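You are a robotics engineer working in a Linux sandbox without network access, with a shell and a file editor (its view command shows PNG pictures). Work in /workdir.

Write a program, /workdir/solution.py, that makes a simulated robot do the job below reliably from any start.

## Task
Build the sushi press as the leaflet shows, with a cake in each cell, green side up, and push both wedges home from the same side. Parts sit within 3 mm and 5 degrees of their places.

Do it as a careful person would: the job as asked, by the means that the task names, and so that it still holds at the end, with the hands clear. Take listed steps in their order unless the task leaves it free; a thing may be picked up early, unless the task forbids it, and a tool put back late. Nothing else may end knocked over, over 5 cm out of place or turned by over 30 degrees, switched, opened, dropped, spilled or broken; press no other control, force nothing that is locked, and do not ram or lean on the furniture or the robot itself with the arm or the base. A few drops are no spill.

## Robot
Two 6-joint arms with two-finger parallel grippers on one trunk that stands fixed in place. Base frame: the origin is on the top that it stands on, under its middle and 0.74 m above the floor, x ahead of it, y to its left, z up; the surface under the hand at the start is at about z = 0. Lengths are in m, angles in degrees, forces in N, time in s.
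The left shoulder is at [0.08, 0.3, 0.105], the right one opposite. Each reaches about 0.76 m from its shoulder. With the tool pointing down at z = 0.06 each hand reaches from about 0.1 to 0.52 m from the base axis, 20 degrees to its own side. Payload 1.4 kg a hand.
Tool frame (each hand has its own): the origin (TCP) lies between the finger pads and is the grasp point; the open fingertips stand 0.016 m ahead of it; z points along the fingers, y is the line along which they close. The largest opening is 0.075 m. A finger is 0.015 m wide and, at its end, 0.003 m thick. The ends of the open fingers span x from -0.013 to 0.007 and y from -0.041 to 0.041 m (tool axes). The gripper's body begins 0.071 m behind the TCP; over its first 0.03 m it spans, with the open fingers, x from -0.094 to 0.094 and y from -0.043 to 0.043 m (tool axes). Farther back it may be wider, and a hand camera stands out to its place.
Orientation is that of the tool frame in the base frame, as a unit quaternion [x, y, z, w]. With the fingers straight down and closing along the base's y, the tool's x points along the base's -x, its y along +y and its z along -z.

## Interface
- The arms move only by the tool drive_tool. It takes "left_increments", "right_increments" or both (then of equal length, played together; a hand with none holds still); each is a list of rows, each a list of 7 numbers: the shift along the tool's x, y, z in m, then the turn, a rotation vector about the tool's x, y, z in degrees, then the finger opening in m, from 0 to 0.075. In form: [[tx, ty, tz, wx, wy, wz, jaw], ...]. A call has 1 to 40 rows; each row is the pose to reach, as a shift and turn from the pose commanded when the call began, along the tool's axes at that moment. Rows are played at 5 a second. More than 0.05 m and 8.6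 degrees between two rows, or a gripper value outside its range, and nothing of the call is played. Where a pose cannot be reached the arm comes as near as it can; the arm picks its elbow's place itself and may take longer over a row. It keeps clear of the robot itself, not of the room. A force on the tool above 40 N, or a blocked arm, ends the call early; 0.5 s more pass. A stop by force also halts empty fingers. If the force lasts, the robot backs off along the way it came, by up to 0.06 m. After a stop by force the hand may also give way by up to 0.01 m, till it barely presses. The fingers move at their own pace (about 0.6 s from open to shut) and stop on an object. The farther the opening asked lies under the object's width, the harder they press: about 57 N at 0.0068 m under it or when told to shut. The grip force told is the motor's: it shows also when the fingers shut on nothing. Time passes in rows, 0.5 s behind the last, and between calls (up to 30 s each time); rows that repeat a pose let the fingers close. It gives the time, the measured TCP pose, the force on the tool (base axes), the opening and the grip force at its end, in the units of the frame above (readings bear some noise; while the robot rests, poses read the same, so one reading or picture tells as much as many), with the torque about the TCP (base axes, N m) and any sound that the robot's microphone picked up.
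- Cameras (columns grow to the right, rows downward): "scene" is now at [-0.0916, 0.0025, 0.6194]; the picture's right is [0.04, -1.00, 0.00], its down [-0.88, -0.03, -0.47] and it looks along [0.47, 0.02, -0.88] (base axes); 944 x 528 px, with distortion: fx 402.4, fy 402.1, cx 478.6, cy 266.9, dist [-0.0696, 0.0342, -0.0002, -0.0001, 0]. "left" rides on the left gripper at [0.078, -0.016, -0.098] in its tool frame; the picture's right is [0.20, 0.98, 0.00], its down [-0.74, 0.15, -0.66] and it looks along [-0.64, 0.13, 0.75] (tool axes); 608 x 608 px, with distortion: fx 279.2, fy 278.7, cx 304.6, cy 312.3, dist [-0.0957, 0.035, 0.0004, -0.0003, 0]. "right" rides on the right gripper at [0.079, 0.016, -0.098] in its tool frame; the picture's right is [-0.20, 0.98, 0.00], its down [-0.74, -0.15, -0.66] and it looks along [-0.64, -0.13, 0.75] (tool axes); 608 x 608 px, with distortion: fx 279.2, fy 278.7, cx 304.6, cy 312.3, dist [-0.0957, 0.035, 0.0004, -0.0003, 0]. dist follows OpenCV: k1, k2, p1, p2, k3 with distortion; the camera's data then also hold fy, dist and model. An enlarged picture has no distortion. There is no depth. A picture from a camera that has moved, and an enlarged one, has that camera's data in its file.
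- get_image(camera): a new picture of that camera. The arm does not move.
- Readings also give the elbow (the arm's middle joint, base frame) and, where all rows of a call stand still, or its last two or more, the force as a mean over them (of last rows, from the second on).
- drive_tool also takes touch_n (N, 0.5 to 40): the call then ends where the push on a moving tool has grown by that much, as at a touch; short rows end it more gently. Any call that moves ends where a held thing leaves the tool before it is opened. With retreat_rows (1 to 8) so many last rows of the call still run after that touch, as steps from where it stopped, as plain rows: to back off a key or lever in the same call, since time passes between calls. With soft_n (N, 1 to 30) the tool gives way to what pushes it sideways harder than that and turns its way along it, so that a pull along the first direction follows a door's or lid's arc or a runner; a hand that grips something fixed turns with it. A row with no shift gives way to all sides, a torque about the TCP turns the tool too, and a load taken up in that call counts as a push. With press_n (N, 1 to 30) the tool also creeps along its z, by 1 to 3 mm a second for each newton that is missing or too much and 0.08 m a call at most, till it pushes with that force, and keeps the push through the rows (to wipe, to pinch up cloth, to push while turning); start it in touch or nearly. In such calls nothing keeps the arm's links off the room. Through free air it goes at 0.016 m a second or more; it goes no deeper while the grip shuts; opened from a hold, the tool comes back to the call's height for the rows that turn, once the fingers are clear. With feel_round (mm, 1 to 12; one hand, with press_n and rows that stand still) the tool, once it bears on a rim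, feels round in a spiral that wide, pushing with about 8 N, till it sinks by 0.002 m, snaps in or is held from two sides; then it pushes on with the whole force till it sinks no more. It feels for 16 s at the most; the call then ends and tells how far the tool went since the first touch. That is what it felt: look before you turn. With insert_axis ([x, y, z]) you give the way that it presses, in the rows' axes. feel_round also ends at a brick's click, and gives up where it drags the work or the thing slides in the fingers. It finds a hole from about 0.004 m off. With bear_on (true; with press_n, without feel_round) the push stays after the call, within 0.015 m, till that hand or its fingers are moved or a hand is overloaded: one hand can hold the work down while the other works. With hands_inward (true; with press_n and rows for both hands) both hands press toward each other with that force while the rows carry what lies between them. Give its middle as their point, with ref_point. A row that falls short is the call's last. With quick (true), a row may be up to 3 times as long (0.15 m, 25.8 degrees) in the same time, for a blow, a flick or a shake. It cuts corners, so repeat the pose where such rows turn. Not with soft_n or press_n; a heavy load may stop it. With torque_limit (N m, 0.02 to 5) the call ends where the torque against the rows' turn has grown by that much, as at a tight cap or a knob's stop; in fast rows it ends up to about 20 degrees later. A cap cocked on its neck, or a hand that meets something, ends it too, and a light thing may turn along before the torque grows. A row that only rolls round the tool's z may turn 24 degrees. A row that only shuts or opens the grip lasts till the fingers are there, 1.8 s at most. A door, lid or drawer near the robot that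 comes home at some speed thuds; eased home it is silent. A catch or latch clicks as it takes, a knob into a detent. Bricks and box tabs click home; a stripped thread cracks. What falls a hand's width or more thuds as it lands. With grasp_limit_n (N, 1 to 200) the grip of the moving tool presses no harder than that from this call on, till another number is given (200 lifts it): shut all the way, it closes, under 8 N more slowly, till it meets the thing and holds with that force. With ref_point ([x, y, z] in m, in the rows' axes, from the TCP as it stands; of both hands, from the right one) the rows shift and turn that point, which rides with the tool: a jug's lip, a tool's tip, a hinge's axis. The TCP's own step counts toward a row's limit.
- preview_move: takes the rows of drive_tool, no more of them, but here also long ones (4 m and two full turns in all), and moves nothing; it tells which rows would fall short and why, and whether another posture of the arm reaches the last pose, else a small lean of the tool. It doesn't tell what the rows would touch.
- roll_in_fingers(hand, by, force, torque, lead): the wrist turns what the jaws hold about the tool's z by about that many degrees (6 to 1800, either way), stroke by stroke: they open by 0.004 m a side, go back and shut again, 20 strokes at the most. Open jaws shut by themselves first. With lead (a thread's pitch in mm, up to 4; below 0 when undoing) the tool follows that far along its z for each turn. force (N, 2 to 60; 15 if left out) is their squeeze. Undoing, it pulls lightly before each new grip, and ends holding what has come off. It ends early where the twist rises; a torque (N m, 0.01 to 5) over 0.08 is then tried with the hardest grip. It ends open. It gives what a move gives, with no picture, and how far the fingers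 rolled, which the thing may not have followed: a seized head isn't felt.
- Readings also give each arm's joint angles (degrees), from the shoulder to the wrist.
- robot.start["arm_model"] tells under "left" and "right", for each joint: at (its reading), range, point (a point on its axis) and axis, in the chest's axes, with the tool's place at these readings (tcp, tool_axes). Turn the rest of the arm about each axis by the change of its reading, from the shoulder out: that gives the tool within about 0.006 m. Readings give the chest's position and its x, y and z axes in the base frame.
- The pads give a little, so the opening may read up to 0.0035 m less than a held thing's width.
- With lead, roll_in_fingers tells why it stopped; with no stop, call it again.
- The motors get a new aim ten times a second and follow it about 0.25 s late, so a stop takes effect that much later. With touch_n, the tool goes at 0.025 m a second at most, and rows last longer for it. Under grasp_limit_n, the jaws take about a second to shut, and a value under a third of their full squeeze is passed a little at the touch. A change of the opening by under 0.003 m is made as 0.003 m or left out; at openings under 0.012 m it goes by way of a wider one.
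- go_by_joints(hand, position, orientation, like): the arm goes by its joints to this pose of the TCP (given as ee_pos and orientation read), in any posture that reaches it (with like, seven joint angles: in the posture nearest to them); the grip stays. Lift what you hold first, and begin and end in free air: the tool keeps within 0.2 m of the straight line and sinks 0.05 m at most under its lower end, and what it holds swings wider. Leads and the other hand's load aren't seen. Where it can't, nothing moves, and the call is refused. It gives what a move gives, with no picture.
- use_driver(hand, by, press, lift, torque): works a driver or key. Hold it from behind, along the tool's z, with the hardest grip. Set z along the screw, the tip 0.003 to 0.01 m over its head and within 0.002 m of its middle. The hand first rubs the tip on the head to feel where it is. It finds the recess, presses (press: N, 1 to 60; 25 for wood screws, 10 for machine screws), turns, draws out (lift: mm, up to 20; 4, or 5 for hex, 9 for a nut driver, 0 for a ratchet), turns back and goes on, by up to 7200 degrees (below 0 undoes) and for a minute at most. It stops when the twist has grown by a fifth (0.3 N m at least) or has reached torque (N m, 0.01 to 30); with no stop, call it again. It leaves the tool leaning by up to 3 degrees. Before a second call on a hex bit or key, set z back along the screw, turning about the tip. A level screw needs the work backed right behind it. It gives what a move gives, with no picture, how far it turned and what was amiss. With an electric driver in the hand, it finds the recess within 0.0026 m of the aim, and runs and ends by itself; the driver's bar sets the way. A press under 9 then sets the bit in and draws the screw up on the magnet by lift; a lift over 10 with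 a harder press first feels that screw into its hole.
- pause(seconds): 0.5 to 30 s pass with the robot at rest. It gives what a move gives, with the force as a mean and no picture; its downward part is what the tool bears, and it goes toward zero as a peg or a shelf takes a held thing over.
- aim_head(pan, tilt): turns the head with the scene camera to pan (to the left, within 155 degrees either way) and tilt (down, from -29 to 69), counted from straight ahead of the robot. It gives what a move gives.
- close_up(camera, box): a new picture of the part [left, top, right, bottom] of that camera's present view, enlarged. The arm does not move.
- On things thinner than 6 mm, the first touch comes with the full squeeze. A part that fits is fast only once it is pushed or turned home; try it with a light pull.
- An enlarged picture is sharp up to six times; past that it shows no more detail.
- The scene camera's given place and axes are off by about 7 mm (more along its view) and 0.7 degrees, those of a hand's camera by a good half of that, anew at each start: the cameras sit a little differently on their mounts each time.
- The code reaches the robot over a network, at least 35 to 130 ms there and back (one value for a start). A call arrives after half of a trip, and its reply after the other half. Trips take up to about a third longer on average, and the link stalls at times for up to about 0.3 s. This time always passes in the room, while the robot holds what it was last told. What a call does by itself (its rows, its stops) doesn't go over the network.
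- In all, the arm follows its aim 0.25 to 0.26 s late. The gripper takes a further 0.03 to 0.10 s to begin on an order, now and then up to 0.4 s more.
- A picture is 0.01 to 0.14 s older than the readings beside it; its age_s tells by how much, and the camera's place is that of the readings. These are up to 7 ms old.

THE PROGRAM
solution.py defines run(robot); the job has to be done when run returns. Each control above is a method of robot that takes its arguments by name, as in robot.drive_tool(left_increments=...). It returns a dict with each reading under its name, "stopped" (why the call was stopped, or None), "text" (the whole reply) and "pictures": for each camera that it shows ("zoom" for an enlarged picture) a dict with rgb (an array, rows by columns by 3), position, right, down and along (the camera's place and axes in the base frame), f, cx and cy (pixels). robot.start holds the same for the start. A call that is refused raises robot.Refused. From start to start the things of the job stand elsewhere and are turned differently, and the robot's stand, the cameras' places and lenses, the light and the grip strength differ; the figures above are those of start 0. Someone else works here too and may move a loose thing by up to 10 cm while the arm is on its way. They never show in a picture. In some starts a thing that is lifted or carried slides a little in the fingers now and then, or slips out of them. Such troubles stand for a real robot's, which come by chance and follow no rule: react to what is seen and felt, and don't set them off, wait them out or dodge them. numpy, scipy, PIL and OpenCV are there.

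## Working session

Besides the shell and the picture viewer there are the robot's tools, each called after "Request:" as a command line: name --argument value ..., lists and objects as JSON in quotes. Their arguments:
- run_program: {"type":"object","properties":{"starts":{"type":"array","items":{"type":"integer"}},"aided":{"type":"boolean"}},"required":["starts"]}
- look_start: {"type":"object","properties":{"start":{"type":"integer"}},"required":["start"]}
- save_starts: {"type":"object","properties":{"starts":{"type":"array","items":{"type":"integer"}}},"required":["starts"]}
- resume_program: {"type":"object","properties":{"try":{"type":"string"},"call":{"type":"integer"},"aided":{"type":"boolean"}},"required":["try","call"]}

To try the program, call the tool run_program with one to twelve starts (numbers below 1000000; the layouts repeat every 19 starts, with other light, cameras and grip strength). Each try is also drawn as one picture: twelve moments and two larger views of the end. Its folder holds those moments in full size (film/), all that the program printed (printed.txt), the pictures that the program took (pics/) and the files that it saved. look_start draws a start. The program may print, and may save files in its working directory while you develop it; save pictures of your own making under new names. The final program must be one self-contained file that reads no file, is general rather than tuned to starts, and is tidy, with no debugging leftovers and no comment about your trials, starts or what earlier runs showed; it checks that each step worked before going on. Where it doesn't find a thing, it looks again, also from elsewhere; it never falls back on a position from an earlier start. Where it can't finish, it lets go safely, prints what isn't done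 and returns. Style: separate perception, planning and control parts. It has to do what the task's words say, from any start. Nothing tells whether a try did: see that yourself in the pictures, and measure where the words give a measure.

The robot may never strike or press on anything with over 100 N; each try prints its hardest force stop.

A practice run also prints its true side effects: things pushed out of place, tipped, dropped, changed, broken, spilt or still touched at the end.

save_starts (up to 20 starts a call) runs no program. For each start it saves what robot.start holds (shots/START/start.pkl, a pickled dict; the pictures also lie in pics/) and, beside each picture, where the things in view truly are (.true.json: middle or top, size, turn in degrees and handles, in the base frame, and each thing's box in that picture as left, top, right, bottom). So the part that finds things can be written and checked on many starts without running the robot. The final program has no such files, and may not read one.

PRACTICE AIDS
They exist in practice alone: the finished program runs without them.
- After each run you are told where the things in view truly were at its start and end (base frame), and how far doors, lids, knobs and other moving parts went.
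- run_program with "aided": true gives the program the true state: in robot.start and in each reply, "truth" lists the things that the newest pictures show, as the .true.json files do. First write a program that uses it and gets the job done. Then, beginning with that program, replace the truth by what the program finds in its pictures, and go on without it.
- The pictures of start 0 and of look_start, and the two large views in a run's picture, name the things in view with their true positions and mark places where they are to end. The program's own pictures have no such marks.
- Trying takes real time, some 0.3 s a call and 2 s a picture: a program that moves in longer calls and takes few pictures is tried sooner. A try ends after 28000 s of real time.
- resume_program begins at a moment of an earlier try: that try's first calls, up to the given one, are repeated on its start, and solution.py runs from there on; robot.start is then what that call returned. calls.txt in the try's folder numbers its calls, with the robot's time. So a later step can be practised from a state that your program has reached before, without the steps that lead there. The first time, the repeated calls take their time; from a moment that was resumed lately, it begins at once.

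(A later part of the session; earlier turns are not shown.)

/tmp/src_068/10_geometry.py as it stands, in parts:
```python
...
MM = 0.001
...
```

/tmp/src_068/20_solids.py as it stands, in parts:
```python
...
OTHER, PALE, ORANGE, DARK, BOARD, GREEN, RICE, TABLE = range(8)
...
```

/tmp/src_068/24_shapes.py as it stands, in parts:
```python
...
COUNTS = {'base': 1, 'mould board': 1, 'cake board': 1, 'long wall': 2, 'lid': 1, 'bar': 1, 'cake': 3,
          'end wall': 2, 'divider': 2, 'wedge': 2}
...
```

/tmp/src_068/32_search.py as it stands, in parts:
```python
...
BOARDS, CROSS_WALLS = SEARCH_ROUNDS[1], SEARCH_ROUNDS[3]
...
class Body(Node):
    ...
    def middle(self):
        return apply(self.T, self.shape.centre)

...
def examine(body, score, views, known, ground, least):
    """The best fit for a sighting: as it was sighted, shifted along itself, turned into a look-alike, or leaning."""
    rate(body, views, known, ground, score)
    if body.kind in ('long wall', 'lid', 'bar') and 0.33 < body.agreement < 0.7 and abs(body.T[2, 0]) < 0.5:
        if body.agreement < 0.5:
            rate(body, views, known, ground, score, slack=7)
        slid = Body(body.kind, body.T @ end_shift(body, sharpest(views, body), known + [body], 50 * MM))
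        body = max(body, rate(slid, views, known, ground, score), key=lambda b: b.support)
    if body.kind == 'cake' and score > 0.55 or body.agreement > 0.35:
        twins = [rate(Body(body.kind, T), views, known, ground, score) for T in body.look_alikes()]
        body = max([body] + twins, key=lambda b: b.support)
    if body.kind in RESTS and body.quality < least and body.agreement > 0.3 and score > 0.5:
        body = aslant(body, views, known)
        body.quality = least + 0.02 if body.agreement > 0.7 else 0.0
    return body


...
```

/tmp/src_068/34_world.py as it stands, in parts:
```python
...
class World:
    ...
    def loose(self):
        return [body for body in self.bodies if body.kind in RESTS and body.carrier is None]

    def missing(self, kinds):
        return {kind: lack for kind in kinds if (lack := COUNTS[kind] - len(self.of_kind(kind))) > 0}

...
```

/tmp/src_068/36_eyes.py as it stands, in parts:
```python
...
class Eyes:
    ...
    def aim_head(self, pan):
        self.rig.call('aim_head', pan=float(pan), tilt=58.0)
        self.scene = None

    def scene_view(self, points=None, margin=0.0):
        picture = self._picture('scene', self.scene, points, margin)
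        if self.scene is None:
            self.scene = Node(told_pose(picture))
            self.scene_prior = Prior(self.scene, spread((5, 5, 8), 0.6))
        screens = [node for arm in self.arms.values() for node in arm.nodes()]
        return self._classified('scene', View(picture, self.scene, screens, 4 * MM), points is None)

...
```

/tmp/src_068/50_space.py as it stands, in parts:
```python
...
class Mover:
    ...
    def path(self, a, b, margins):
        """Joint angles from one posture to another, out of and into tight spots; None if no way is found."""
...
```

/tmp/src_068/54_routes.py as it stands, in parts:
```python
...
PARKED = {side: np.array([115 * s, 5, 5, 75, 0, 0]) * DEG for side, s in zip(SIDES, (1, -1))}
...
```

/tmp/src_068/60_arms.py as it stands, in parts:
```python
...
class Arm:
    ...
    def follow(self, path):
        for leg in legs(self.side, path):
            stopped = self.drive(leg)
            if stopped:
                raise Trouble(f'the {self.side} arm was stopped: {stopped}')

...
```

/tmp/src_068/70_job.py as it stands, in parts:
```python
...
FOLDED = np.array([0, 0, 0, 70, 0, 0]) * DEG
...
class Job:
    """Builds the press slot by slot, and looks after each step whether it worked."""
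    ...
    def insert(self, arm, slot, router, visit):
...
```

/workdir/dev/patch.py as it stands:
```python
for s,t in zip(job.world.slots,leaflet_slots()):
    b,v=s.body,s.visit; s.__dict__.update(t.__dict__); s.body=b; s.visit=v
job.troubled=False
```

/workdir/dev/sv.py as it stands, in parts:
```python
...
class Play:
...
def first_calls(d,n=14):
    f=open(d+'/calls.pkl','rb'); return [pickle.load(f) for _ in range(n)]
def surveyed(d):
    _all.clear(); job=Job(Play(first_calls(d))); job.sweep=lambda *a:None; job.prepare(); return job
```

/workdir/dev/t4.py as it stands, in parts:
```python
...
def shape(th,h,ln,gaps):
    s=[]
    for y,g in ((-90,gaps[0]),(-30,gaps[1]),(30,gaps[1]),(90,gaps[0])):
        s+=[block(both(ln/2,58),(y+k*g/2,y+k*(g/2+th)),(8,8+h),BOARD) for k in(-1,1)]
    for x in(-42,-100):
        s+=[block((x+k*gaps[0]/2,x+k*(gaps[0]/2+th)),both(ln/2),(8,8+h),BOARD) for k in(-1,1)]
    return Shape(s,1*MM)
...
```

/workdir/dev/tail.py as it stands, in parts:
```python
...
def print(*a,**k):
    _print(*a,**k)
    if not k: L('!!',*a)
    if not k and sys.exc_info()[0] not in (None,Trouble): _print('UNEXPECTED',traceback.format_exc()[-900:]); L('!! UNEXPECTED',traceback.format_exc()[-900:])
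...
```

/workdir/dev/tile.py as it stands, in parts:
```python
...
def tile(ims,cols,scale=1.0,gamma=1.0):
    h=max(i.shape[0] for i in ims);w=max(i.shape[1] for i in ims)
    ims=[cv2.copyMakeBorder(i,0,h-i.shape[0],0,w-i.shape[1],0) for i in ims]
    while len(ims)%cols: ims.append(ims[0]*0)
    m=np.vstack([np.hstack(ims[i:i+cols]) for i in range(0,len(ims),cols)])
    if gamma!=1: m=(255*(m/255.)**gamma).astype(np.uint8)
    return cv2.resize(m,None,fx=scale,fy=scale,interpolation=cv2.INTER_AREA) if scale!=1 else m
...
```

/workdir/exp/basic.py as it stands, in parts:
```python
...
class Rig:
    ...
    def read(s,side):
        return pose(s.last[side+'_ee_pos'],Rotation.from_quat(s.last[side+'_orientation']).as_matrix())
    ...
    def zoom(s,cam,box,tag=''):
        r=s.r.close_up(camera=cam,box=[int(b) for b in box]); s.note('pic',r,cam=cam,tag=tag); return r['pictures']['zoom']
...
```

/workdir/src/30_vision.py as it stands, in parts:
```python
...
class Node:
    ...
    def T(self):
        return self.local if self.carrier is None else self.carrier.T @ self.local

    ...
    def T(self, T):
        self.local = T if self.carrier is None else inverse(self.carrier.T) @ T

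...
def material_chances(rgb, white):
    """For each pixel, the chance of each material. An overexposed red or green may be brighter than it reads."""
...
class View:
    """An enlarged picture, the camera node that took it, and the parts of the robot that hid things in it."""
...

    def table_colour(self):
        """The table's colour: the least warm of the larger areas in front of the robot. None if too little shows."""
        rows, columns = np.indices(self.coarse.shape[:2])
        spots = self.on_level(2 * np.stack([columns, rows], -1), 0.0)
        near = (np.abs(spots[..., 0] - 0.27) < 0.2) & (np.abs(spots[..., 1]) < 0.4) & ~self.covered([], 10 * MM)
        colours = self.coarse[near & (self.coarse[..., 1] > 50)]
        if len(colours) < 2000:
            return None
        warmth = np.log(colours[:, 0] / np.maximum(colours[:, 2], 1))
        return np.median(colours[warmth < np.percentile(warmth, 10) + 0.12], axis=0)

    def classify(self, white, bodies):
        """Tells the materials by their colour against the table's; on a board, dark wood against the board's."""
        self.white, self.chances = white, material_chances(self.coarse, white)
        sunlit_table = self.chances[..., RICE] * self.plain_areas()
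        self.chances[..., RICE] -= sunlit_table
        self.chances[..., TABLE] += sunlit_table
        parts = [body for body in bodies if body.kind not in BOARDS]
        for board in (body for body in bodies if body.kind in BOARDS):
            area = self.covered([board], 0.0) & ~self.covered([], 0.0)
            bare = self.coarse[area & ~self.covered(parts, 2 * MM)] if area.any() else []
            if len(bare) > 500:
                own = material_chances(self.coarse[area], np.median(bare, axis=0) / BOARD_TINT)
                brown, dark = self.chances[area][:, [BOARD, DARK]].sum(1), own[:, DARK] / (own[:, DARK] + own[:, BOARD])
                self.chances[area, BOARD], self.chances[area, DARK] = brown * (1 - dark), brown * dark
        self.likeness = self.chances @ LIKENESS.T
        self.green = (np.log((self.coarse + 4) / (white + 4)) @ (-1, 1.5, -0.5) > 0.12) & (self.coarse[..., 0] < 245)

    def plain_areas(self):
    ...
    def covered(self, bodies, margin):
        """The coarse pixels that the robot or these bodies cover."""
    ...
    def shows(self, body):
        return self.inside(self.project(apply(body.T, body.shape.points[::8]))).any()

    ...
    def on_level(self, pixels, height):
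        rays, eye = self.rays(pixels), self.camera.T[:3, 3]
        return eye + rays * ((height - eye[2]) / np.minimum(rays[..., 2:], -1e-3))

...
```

View /workdir/dev/a.png

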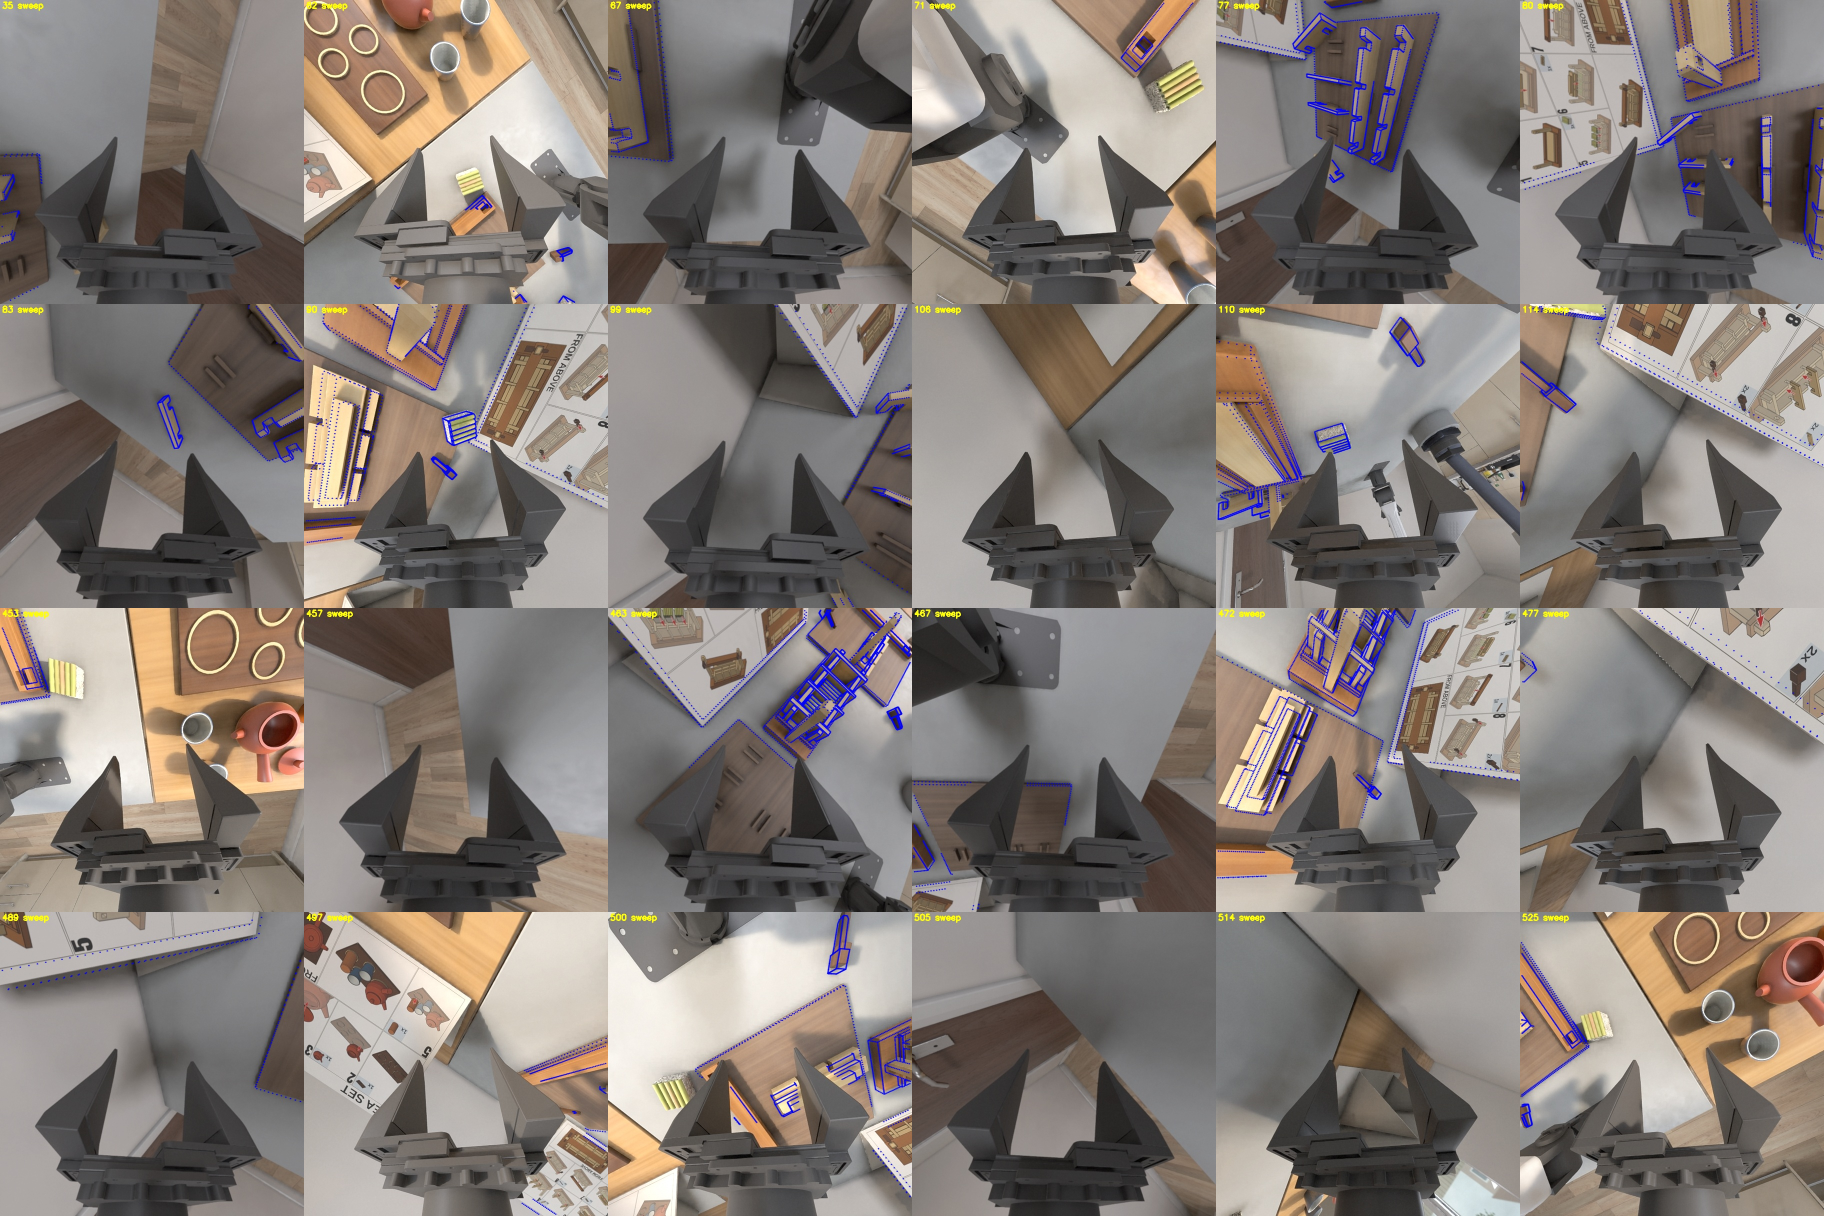

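```bash
cd /workdir; python - <<'E'
import cv2,glob,sys
sys.path.insert(0,'/workdir')
from dev.tile import tile
ims=[]; seen=set()
for d in sorted(glob.glob('runs/0[56]*'))[::-1]:
    s=d.split('start')[-1]
    fs=sorted(glob.glob(d+'/pics/*zoom.png'))
    if s in seen or not fs: continue
    im=cv2.imread(fs[0])
    if im.shape[1]<900: continue
    seen.add(s); im=cv2.resize(im,(300,168),interpolation=cv2.INTER_AREA); cv2.putText(im,d[5:8]+' '+s,(3,14),0,.5,(0,255,255),2); ims.append(im)
print(len(ims)); cv2.imwrite('dev/a.png',tile(ims[:66],6))
E
nproc; free -g | head -2
```

```text
94
2
               total        used        free      shared  buff/cache   available
Mem:               3           0           2           0           0           3
```

View /workdir/dev/a.png

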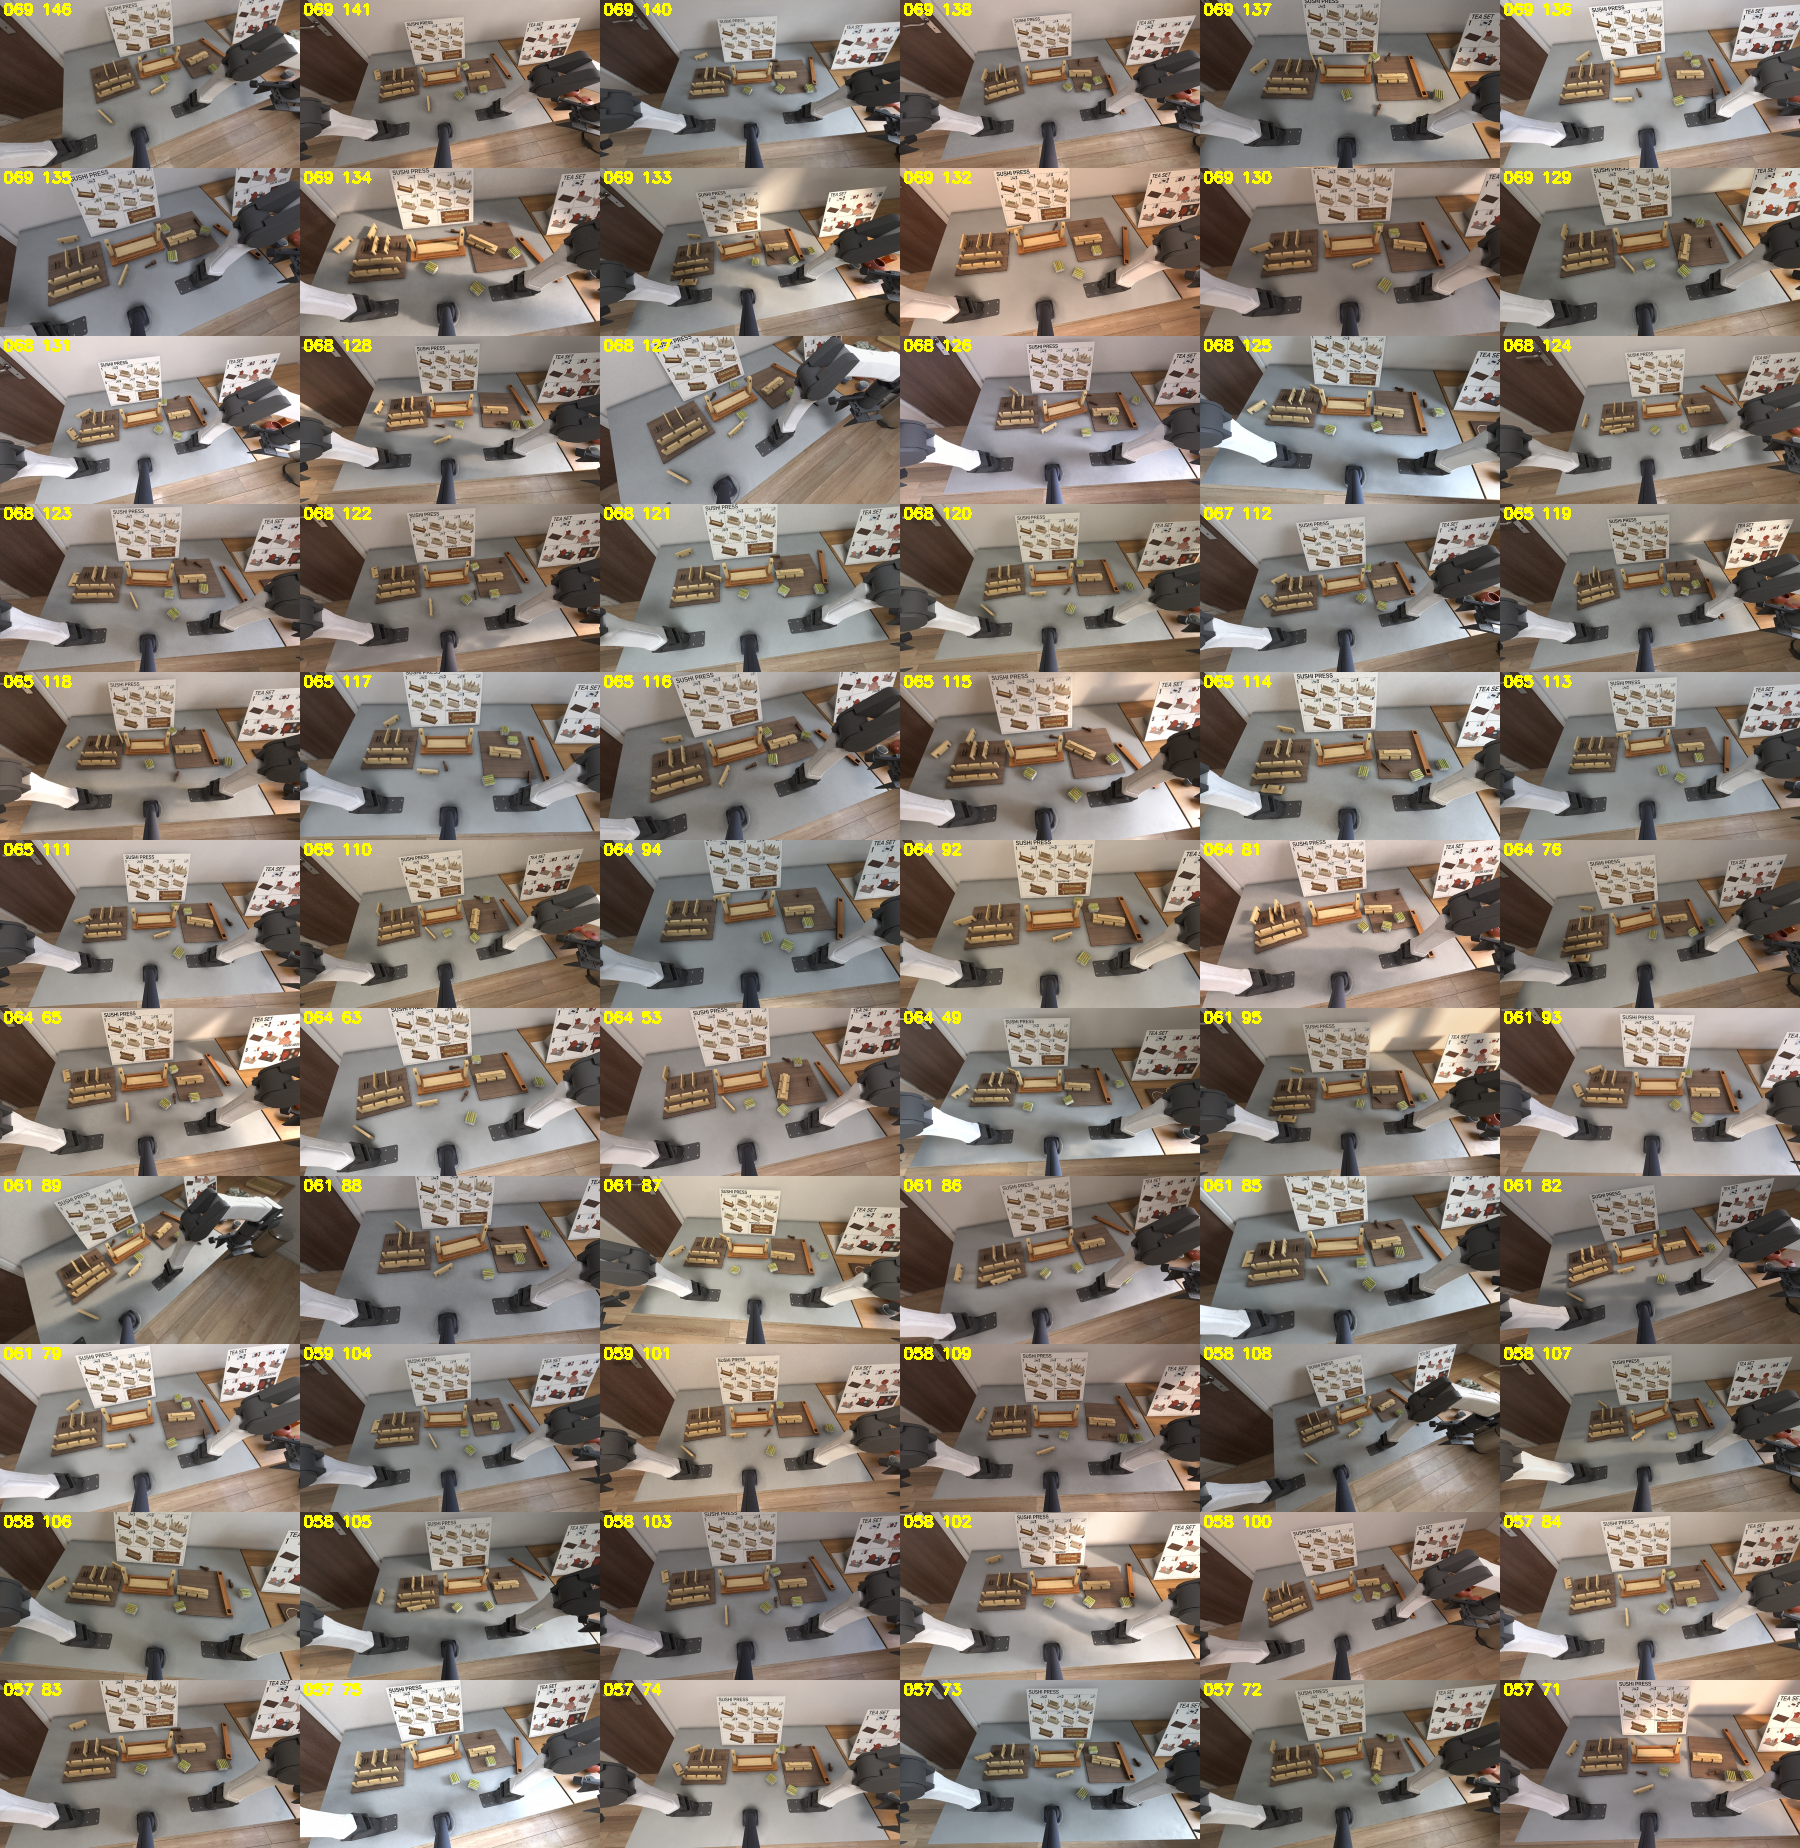

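```bash
cd /workdir; sed -n 120,200p dev/tail.py; cat dev/ed.py; cat mk.sh; ls runs/05[78]_start*/calls.pkl runs/06*/calls.pkl | tr '\n' ' '; cat dev/sv5.py | head -40
```

```text
        except EOFError: return out
_SNAP=[True]
for _name in ('fit_loose','find_again','fit_seated','fit_held','fit_press'):
    _wrap(Eyes,_name,None,lambda s,arm,*a,_name=_name,**k:_SNAP[0] and _snap(_name,arm,*[x for x in a if not isinstance(x,(View,list))]))
for _name in ('pick','put'):
    _wrap(Job,_name,None,lambda s,*a,_name=_name:_SNAP[0] and _snap(_name,*a))
_print=print
def print(*a,**k):
    _print(*a,**k)
    if not k: L('!!',*a)
    if not k and sys.exc_info()[0] not in (None,Trouble): _print('UNEXPECTED',traceback.format_exc()[-900:]); L('!! UNEXPECTED',traceback.format_exc()[-900:])
_run=run; _Job=Job
def run(robot):
    global Job
    robot=_Robot(robot)
    if robot.start['time_s']>0:
        d,n=open('/workdir/dev/resume.txt').read().split(); _n[0]=int(n)
        job,extra,_=_unsnap([x for x in _snaps(d) if x[0]==int(n)][-1][2],robot); _job[0]=job
        Job.__new__=lambda c,*a:job; Job.__init__=lambda s,r:None; Job.prepare=lambda s:None
        if os.path.exists('/workdir/dev/patch.py'): 
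            g=dict(globals(),job=job,extra=extra); exec(open('/workdir/dev/patch.py').read(),g)
            if g.get('STOP'): return
    try: _run(robot)
    except Exception: print(traceback.format_exc()[-1500:])
    L('end')
    try: _judge(robot)
    except Exception: print(traceback.format_exc()[-600:])
def _judge(robot):
    if not _truth[0]: return
    robot.get_image(camera='scene'); w=_job[0].world; bad=[]; out=[]
    bs=[t for t in _truth[0] if t['name']=='sushi press base'][0]
    B=max((pose(np.array(bs['centre'])*(1,1,0))@turn(Z,bs['yaw']*DEG+k) for k in (0,math.pi)),key=lambda T:T[0,1])
    for slot in w.slots:
        ts=[t for t in _truth[0] if _NAMES.get(t['name'])==slot.kind]
        if slot.kind=='cake': ts=[t for t in ts if np.linalg.norm(apply(inverse(B),t['centre'])-apply(slot.local,SHAPES['cake'].centre))<25*MM]
        if not ts and slot.kind=='cake' and slot.body: continue
        if not ts: bad.append(slot.name+' unseen'); continue
        o,t=min((((apply(inverse(B),t['centre'])-apply(slot.local,SHAPES[slot.kind].centre))/MM,t) for t in ts),key=lambda x:np.linalg.norm(x[0]))
        if np.linalg.norm(o)>(7 if slot.kind=='cake' else 2.9) or t['tilt']>4: bad.append('%s %s t%d'%(slot.name,o.round(),t['tilt']))
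        if slot.kind=='wedge': out.append(round(o[1],1))
    print('JUDGE','FAIL '+'; '.join(bad)[:300] if bad else 'OK','wedges',*out,{k:((v[1]-v[0])/MM).round().tolist() for k,v in _still.items() if np.linalg.norm(v[1]-v[0])>3*MM} or '')
def sub(path,*pairs):
    path=path if path[0]=='/' else '/workdir/'+path; s=open(path).read()
    for a,b in zip(pairs[::2],pairs[1::2]):
        assert s.count(a)==1,(path,s.count(a),a)
        s=s.replace(a,b)
    open(path,'w').write(s)
def between(path,a,b,new):
    path=path if path[0]=='/' else '/workdir/'+path; s=open(path).read(); i=s.index(a); j=s.index(b,i) if b else len(s)
    open(path,'w').write(s[:i]+new+s[j:])
#!/bin/bash
cat "$@" > /workdir/solution.py
python3 /workdir/dev/dups.py
runs/057_start68/calls.pkl runs/057_start69/calls.pkl runs/057_start70/calls.pkl runs/057_start71/calls.pkl runs/057_start72/calls.pkl runs/057_start73/calls.pkl runs/057_start74/calls.pkl runs/057_start75/calls.pkl runs/057_start83/calls.pkl runs/057_start84/calls.pkl runs/060_start101/calls.pkl runs/061_start79/calls.pkl runs/061_start81/calls.pkl runs/061_start82/calls.pkl runs/061_start85/calls.pkl runs/061_start86/calls.pkl runs/061_start87/calls.pkl runs/061_start88/calls.pkl runs/061_start89/calls.pkl runs/061_start92/calls.pkl runs/061_start93/calls.pkl runs/061_start94/calls.pkl runs/061_start95/calls.pkl runs/062_start92/calls.pkl runs/063_start92/calls.pkl runs/064_start49/calls.pkl runs/064_start53/calls.pkl runs/064_start63/calls.pkl runs/064_start65/calls.pkl runs/064_start76/calls.pkl runs/064_start81/calls.pkl runs/064_start92/calls.pkl runs/064_start94/calls.pkl runs/067_start112/calls.pkl runs/069_start129/calls.pkl runs/069_start130/calls.pkl runs/069_start132/calls.pkl runs/069_start133/calls.pkl runs/069_start134/calls.pkl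 runs/069_start135/calls.pkl runs/069_start136/calls.pkl runs/069_start137/calls.pkl runs/069_start138/calls.pkl runs/069_start140/calls.pkl runs/069_start141/calls.pkl runs/069_start146/calls.pkl exec(open('/workdir/dev/sv.py').read())
_log=open('/dev/null','w'); _draw=lambda *a:None
ims=[]
pal=np.zeros((8,3)); 
for m,c in ((PALE,(120,220,250)),(ORANGE,(0,100,255)),(DARK,(130,0,130)),(BOARD,(40,70,110)),(GREEN,(0,200,0)),(RICE,(255,255,255)),(TABLE,(128,128,128)),(OTHER,(0,0,0))): pal[m]=c
for r in sys.argv[1:]:
    job=Job(Play(first_calls('/workdir/runs/'+r)))
    for a in job.arms.values(): a.follow([a.q, FOLDED, PARKED[a.side]])
    job.eyes.aim_head(0); v=job.eyes.scene_view(); _print(job.eyes.whites)
    h,w=v.chances.shape[:2]; sl=np.s_[h//4:3*h//4,w//4:7*w//8]
    ims+= [cv2.resize(np.ascontiguousarray(x[sl]).astype(np.uint8),None,fx=2,fy=2) for x in (v.coarse[...,::-1],v.chances@pal)]
cv2.imwrite('/workdir/dev/a.png',tile(ims,2,1))
```

```bash
cd /workdir; cp /tmp/src_068/* src/; python - <<'E'
import sys; sys.path.insert(0,'/workdir')
from dev.ed import sub
sub('src/30_vision.py',
'''        self.white, self.chances = white, material_chances(self.coarse, white)
''','''        light = self._table_nearby(white, bodies)
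        self.white, self.chances = white, material_chances(self.coarse, light)
''',
'''(np.log((self.coarse + 4) / (white + 4)) @ (-1, 1.5, -0.5) > 0.12) & (self.coarse[..., 0] < 245)
''','''(np.log((self.coarse + 4) / (light + 4)) @ (-1, 1.5, -0.5) > 0.12) & (self.coarse[..., 0] < 245)

    def _table_nearby(self, white, bodies):
        """The table's colour at each coarse pixel: brighter and warmer where the bare table near by is in the sun."""
        red, green, blue = np.moveaxis(np.log((self.coarse + 4) / (white + 4)), -1, 0)
        spots, scale = self._table_spots(), self.focal[0] / 2 / max(self.camera.T[2, 3], 0.1)
        bare = cv2.morphologyEx(green, cv2.MORPH_GRADIENT, np.ones((int(np.clip(5 * MM * scale, 5, 21)),) * 2)) < 0.12
        bare &= (np.abs(red - green - 0.04) < 0.07) & (np.abs(green - blue - 0.05) < 0.09) & (green > -0.2)
        bare &= (np.abs(spots[..., 0] - 0.3) < 0.25) & (np.abs(spots[..., 1]) < 0.6) & ~self.covered(bodies, 4 * MM)
        sunlit = bare & (red - blue > 0.09) & (green > 0.15)
        if sunlit.sum() < (30 * MM * scale) ** 2:
            return white
        sun, table = (ndimage.gaussian_filter(np.float32(area), 25 * MM * scale) for area in (sunlit, bare))
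        return white + (np.median(self.coarse[sunlit], axis=0) - white) * (sun / (table + 1e-4))[..., None]
''',
'''    def table_colour(self):
        """The table's colour: the least warm of the larger areas in front of the robot. None if too little shows."""
        rows, columns = np.indices(self.coarse.shape[:2])
        spots = self.on_level(2 * np.stack([columns, rows], -1), 0.0)
''','''    def _table_spots(self):
        rows, columns = np.indices(self.coarse.shape[:2])
        return self.on_level(2 * np.stack([columns, rows], -1), 0.0)

    def table_colour(self):
        """The table's colour: the least warm of the larger areas in front of the robot. None if too little shows."""
        spots = self._table_spots()
''')
E
cat dev/sv.py
cat > /tmp/t3.py <<'E'
exec(open('/workdir/dev/sv.py').read())
_log=open('/dev/null','w'); _draw=lambda *a:None
ims=[]
pal=np.zeros((8,3)); 
for m,c in ((PALE,(120,220,250)),(ORANGE,(0,100,255)),(DARK,(130,0,130)),(BOARD,(40,70,110)),(GREEN,(0,200,0)),(RICE,(255,255,255)),(TABLE,(128,128,128)),(OTHER,(0,0,0))): pal[m]=c
for r in sys.argv[1:]:
    job=Job(Play(first_calls('/workdir/runs/'+r)))
    for a in job.arms.values(): a.follow([a.q, FOLDED, PARKED[a.side]])
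    job.eyes.aim_head(0); v=job.eyes.scene_view(); t=time.time(); l=v._table_nearby(v.white,[])*np.ones_like(v.coarse); _print(r,v.white,l.max((0,1)),time.time()-t)
    ims+= [np.ascontiguousarray(x).astype(np.uint8) for x in (v.coarse[...,::-1],l[...,::-1],material_chances(v.coarse,v.white)@pal,v.chances@pal)]
cv2.imwrite('/workdir/dev/a.png',tile(ims,4,1))
E
python /tmp/t3.py 069_start137 069_start134 069_start133 064_start81 064_start65 061_start95 057_start71
```

```text
# offline survey on the recorded first pictures of runs
exec(open('/workdir/dev/off.py').read())
class Play:
    class Refused(Exception): pass
    def __init__(s,calls):
        s.calls=calls; s.i=0; c=calls[0]; s.start=dict(c[2],pictures={k:dict(p,rgb=cv2.imdecode(p['rgb'],1)) for k,p in c[2]['pictures'].items()})
    def __getattr__(s,name):
        def f(**kw):
            s.i+=1; c=s.calls[s.i]; assert c[0]==name,(c[0],name); _n[0]=s.i
            for t in c[2].get('truth') or []: _all[(t['name'],tuple(t['centre']))]=t
            _truth[0]=list(_all.values())
            return dict(c[2],pictures={'zoom':pic(c)}) if name=='close_up' else c[2]
        return f
_all={}
def first_calls(d,n=14):
    f=open(d+'/calls.pkl','rb'); return [pickle.load(f) for _ in range(n)]
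def surveyed(d):
    _all.clear(); job=Job(Play(first_calls(d))); job.sweep=lambda *a:None; job.prepare(); return job
069_start137 [119.1 119.6 119.9] [174.9 164.2 151.4] 0.03304624557495117
069_start134 [124.7 119.8 116. ] [172.8 156.3 141.6] 0.03276205062866211
069_start133 [130.  127.7 124.8] [189.9 177.6 161.9] 0.02985978126525879
064_start81 [161.1 150.7 146.9] [161.1 150.7 146.9] 0.019555330276489258
064_start65 [145.3 135.9 126.8] [145.3 135.9 126.8] 0.018224477767944336
061_start95 [116.5 113.1 106.7] [174.4 159.6 141.4] 0.02892446517944336
057_start71 [134.7 130.3 131.8] [191.7 173.7 162.6] 0.030957698822021484
```

View /workdir/dev/a.png

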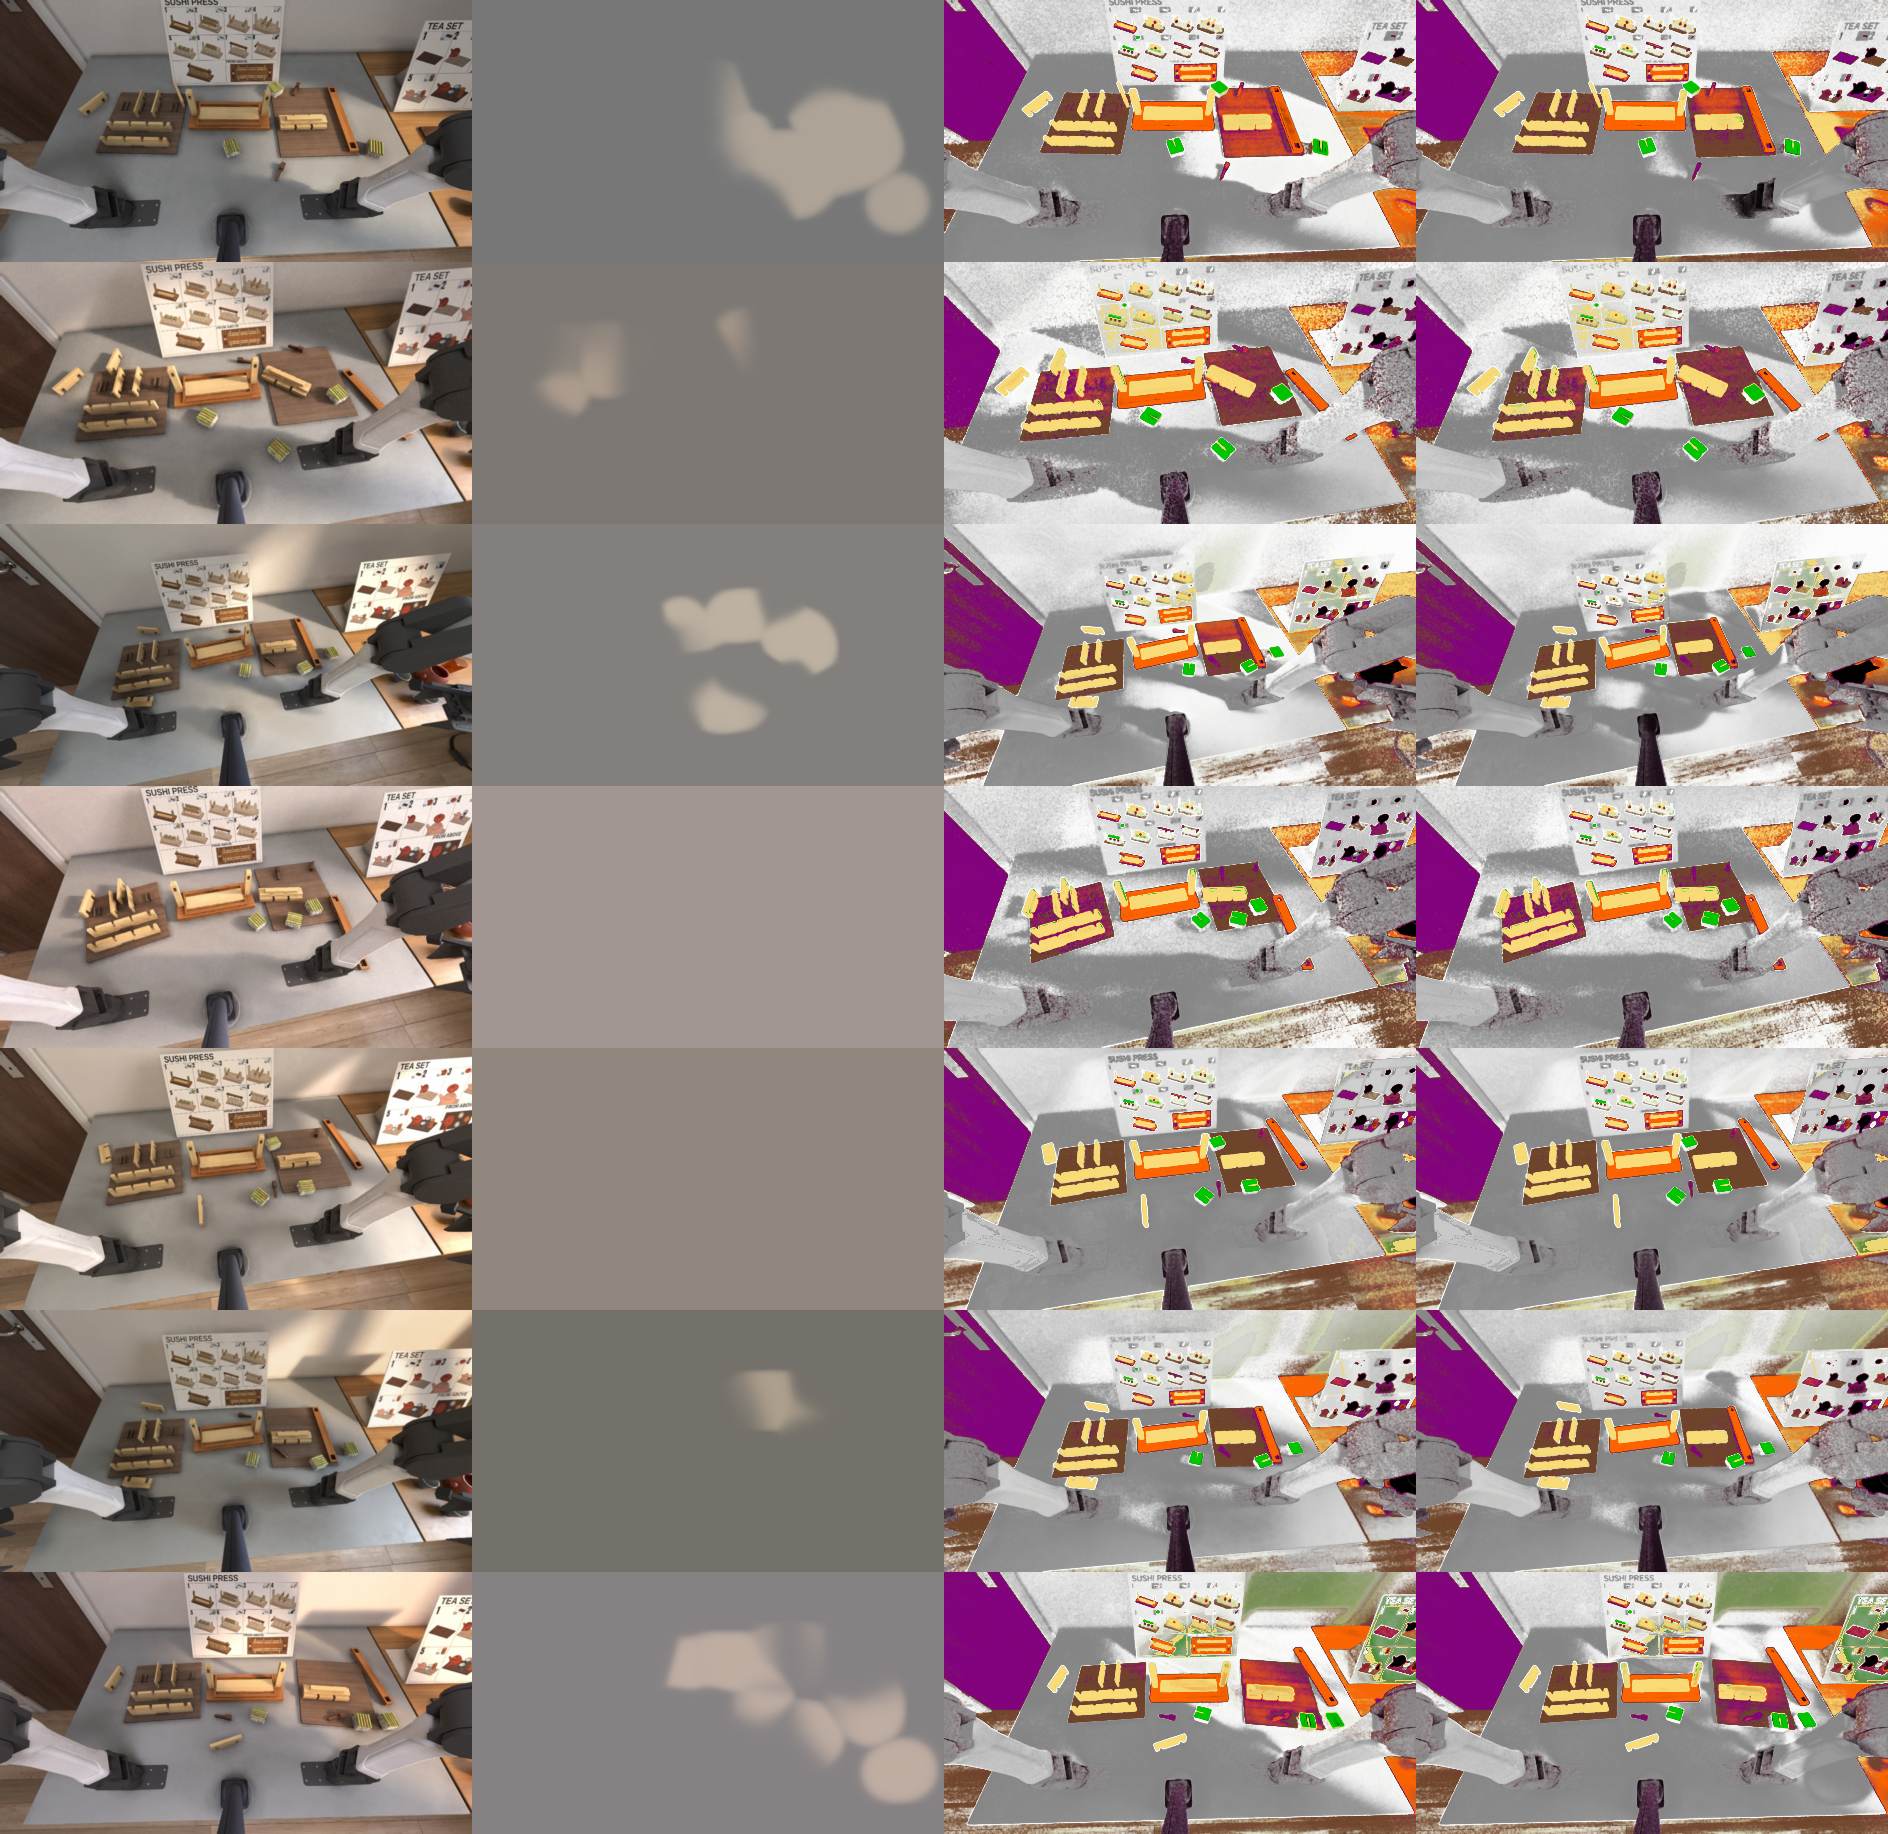

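```bash
cd /workdir; python - <<'E'
import sys; sys.path.insert(0,'/workdir')
from dev.ed import sub
sub('src/30_vision.py',
'''(red - blue > 0.09) & (green > 0.15)''','''(red - blue > 0.075) & (green > 0.15)''',
'''        sun, table = (ndimage.gaussian_filter(np.float32(area), 25 * MM * scale) for area in (sunlit, bare))
        return white + (np.median(self.coarse[sunlit], axis=0) - white) * (sun / (table + 1e-4))[..., None]
''','''        sun, table = (ndimage.gaussian_filter(np.float32(area[::4, ::4]), 8 * MM * scale) for area in (sunlit, bare))
        share = cv2.resize(sun / (table + 1e-4), bare.shape[::-1])
        return white + (np.median(self.coarse[sunlit], axis=0) - white) * share[..., None]
''')
sub('src/32_search.py',"body.kind == 'cake' and score > 0.55","body.kind == 'cake' and score > 0.48")
E
cat > /tmp/t4.py <<'E'
exec(open('/workdir/dev/sv.py').read())
_log=open('/dev/null','w'); _draw=lambda *a:None
new=View._table_nearby
for r in sys.argv[2:]:
  for mode in sys.argv[1]:
    used=[0]
    def f(s,w,b):
        l=new(s,w,b); used[0]+=l.ndim>1; return l
    View._table_nearby=f if mode=='n' else lambda s,w,b:w
    t=time.time(); job=surveyed('/workdir/runs/'+r); w=job.world
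    errs=[]
    for b in w.loose():
        ts=[x for x in _truth[0] if _NAMES.get(x['name']) in ((b.kind,) if b.kind not in CROSS_WALLS else CROSS_WALLS)]
        errs.append(min([b.middle()-x['centre'] for x in ts],key=np.linalg.norm)/MM if ts else np.zeros(3))
    errs=np.array(errs); errs[:,:2]-=np.median(errs[:,:2],0)
    _print(r,mode,used[0],'missing',w.missing(COUNTS),'maxerr',np.abs(errs).max(0),'q',' '.join('%.0f'%(100*b.quality) for b in sorted(w.bodies,key=lambda b:(b.kind,b.middle()[1])) if b.quality),'%.0fs'%(time.time()-t),flush=True)
E
(python /tmp/t4.py on 069_start137 069_start134 069_start133 064_start81 > /tmp/o1 2>&1 &  python /tmp/t4.py on 064_start65 061_start95 057_start71 061_start89 > /tmp/o2 2>&1; wait); cat /tmp/o1 /tmp/o2
```

```text
069_start137 o 0 missing {'cake board': 1, 'cake': 1} maxerr [9.1 2.7 8.2] q 71 68 67 68 74 71 81 83 67 75 76 74 53 67 63s
069_start137 n 6 missing {} maxerr [8.2 3.1 4.8] q 74 67 61 71 72 56 74 71 81 82 68 75 76 74 57 75 51s
069_start134 o 0 missing {} maxerr [5.9 3.6 6.9] q 69 67 84 67 66 55 70 67 77 83 63 72 74 59 60 61 49s
069_start134 n 9 missing {} maxerr [6.  3.4 6.8] q 69 67 84 68 68 56 69 69 76 86 64 72 74 65 60 62 51s
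069_start133 o 0 missing {'wedge': 1} maxerr [2.1 2.1 1.6] q 66 63 59 71 69 45 74 72 69 72 62 70 70 71 61 74s
069_start133 n 10 missing {'wedge': 1} maxerr [2.1 2.  1.3] q 65 59 68 71 69 57 74 72 69 72 63 70 70 70 72 73s
064_start81 o 0 missing {} maxerr [54.5  4.2  4.7] q 50 63 85 82 68 59 69 68 70 81 69 66 67 57 58 61 48s
064_start81 n 0 missing {} maxerr [54.5  4.2  4.7] q 50 63 85 82 68 59 69 68 70 81 69 66 67 57 58 61 36s
064_start65 o 0 missing {} maxerr [4.7 4.1 7. ] q 78 67 76 75 81 71 76 73 77 74 68 71 71 79 52 67 46s
064_start65 n 0 missing {} maxerr [4.7 4.1 7. ] q 78 67 76 75 81 71 76 73 77 74 68 71 71 79 52 67 46s
061_start95 o 0 missing {} maxerr [5.5 3.8 3.8] q 72 66 67 64 71 59 71 69 65 73 68 69 71 68 49 69 45s
061_start95 n 4 missing {} maxerr [5.5 3.7 3.7] q 72 65 68 64 71 60 71 69 65 73 65 69 71 68 49 69 47s
057_start71 o 0 missing {'wedge': 1} maxerr [2.8 6.5 5.8] q 70 62 69 59 73 46 76 74 81 80 51 76 74 77 74 52s
057_start71 n 8 missing {} maxerr [3.2 6.8 5.7] q 70 62 66 66 74 63 75 74 81 80 55 77 75 81 54 74 46s
061_start89 o 0 missing {'cake': 1, 'wedge': 1} maxerr [0.7 1.  1.3] q 65 66 62 52 52 70 68 73 78 53 68 69 54 65 63s
061_start89 n 10 missing {'cake': 1, 'wedge': 1} maxerr [3.2 2.3 2.2] q 66 64 60 66 60 66 68 69 78 56 69 70 71 69 56s
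```

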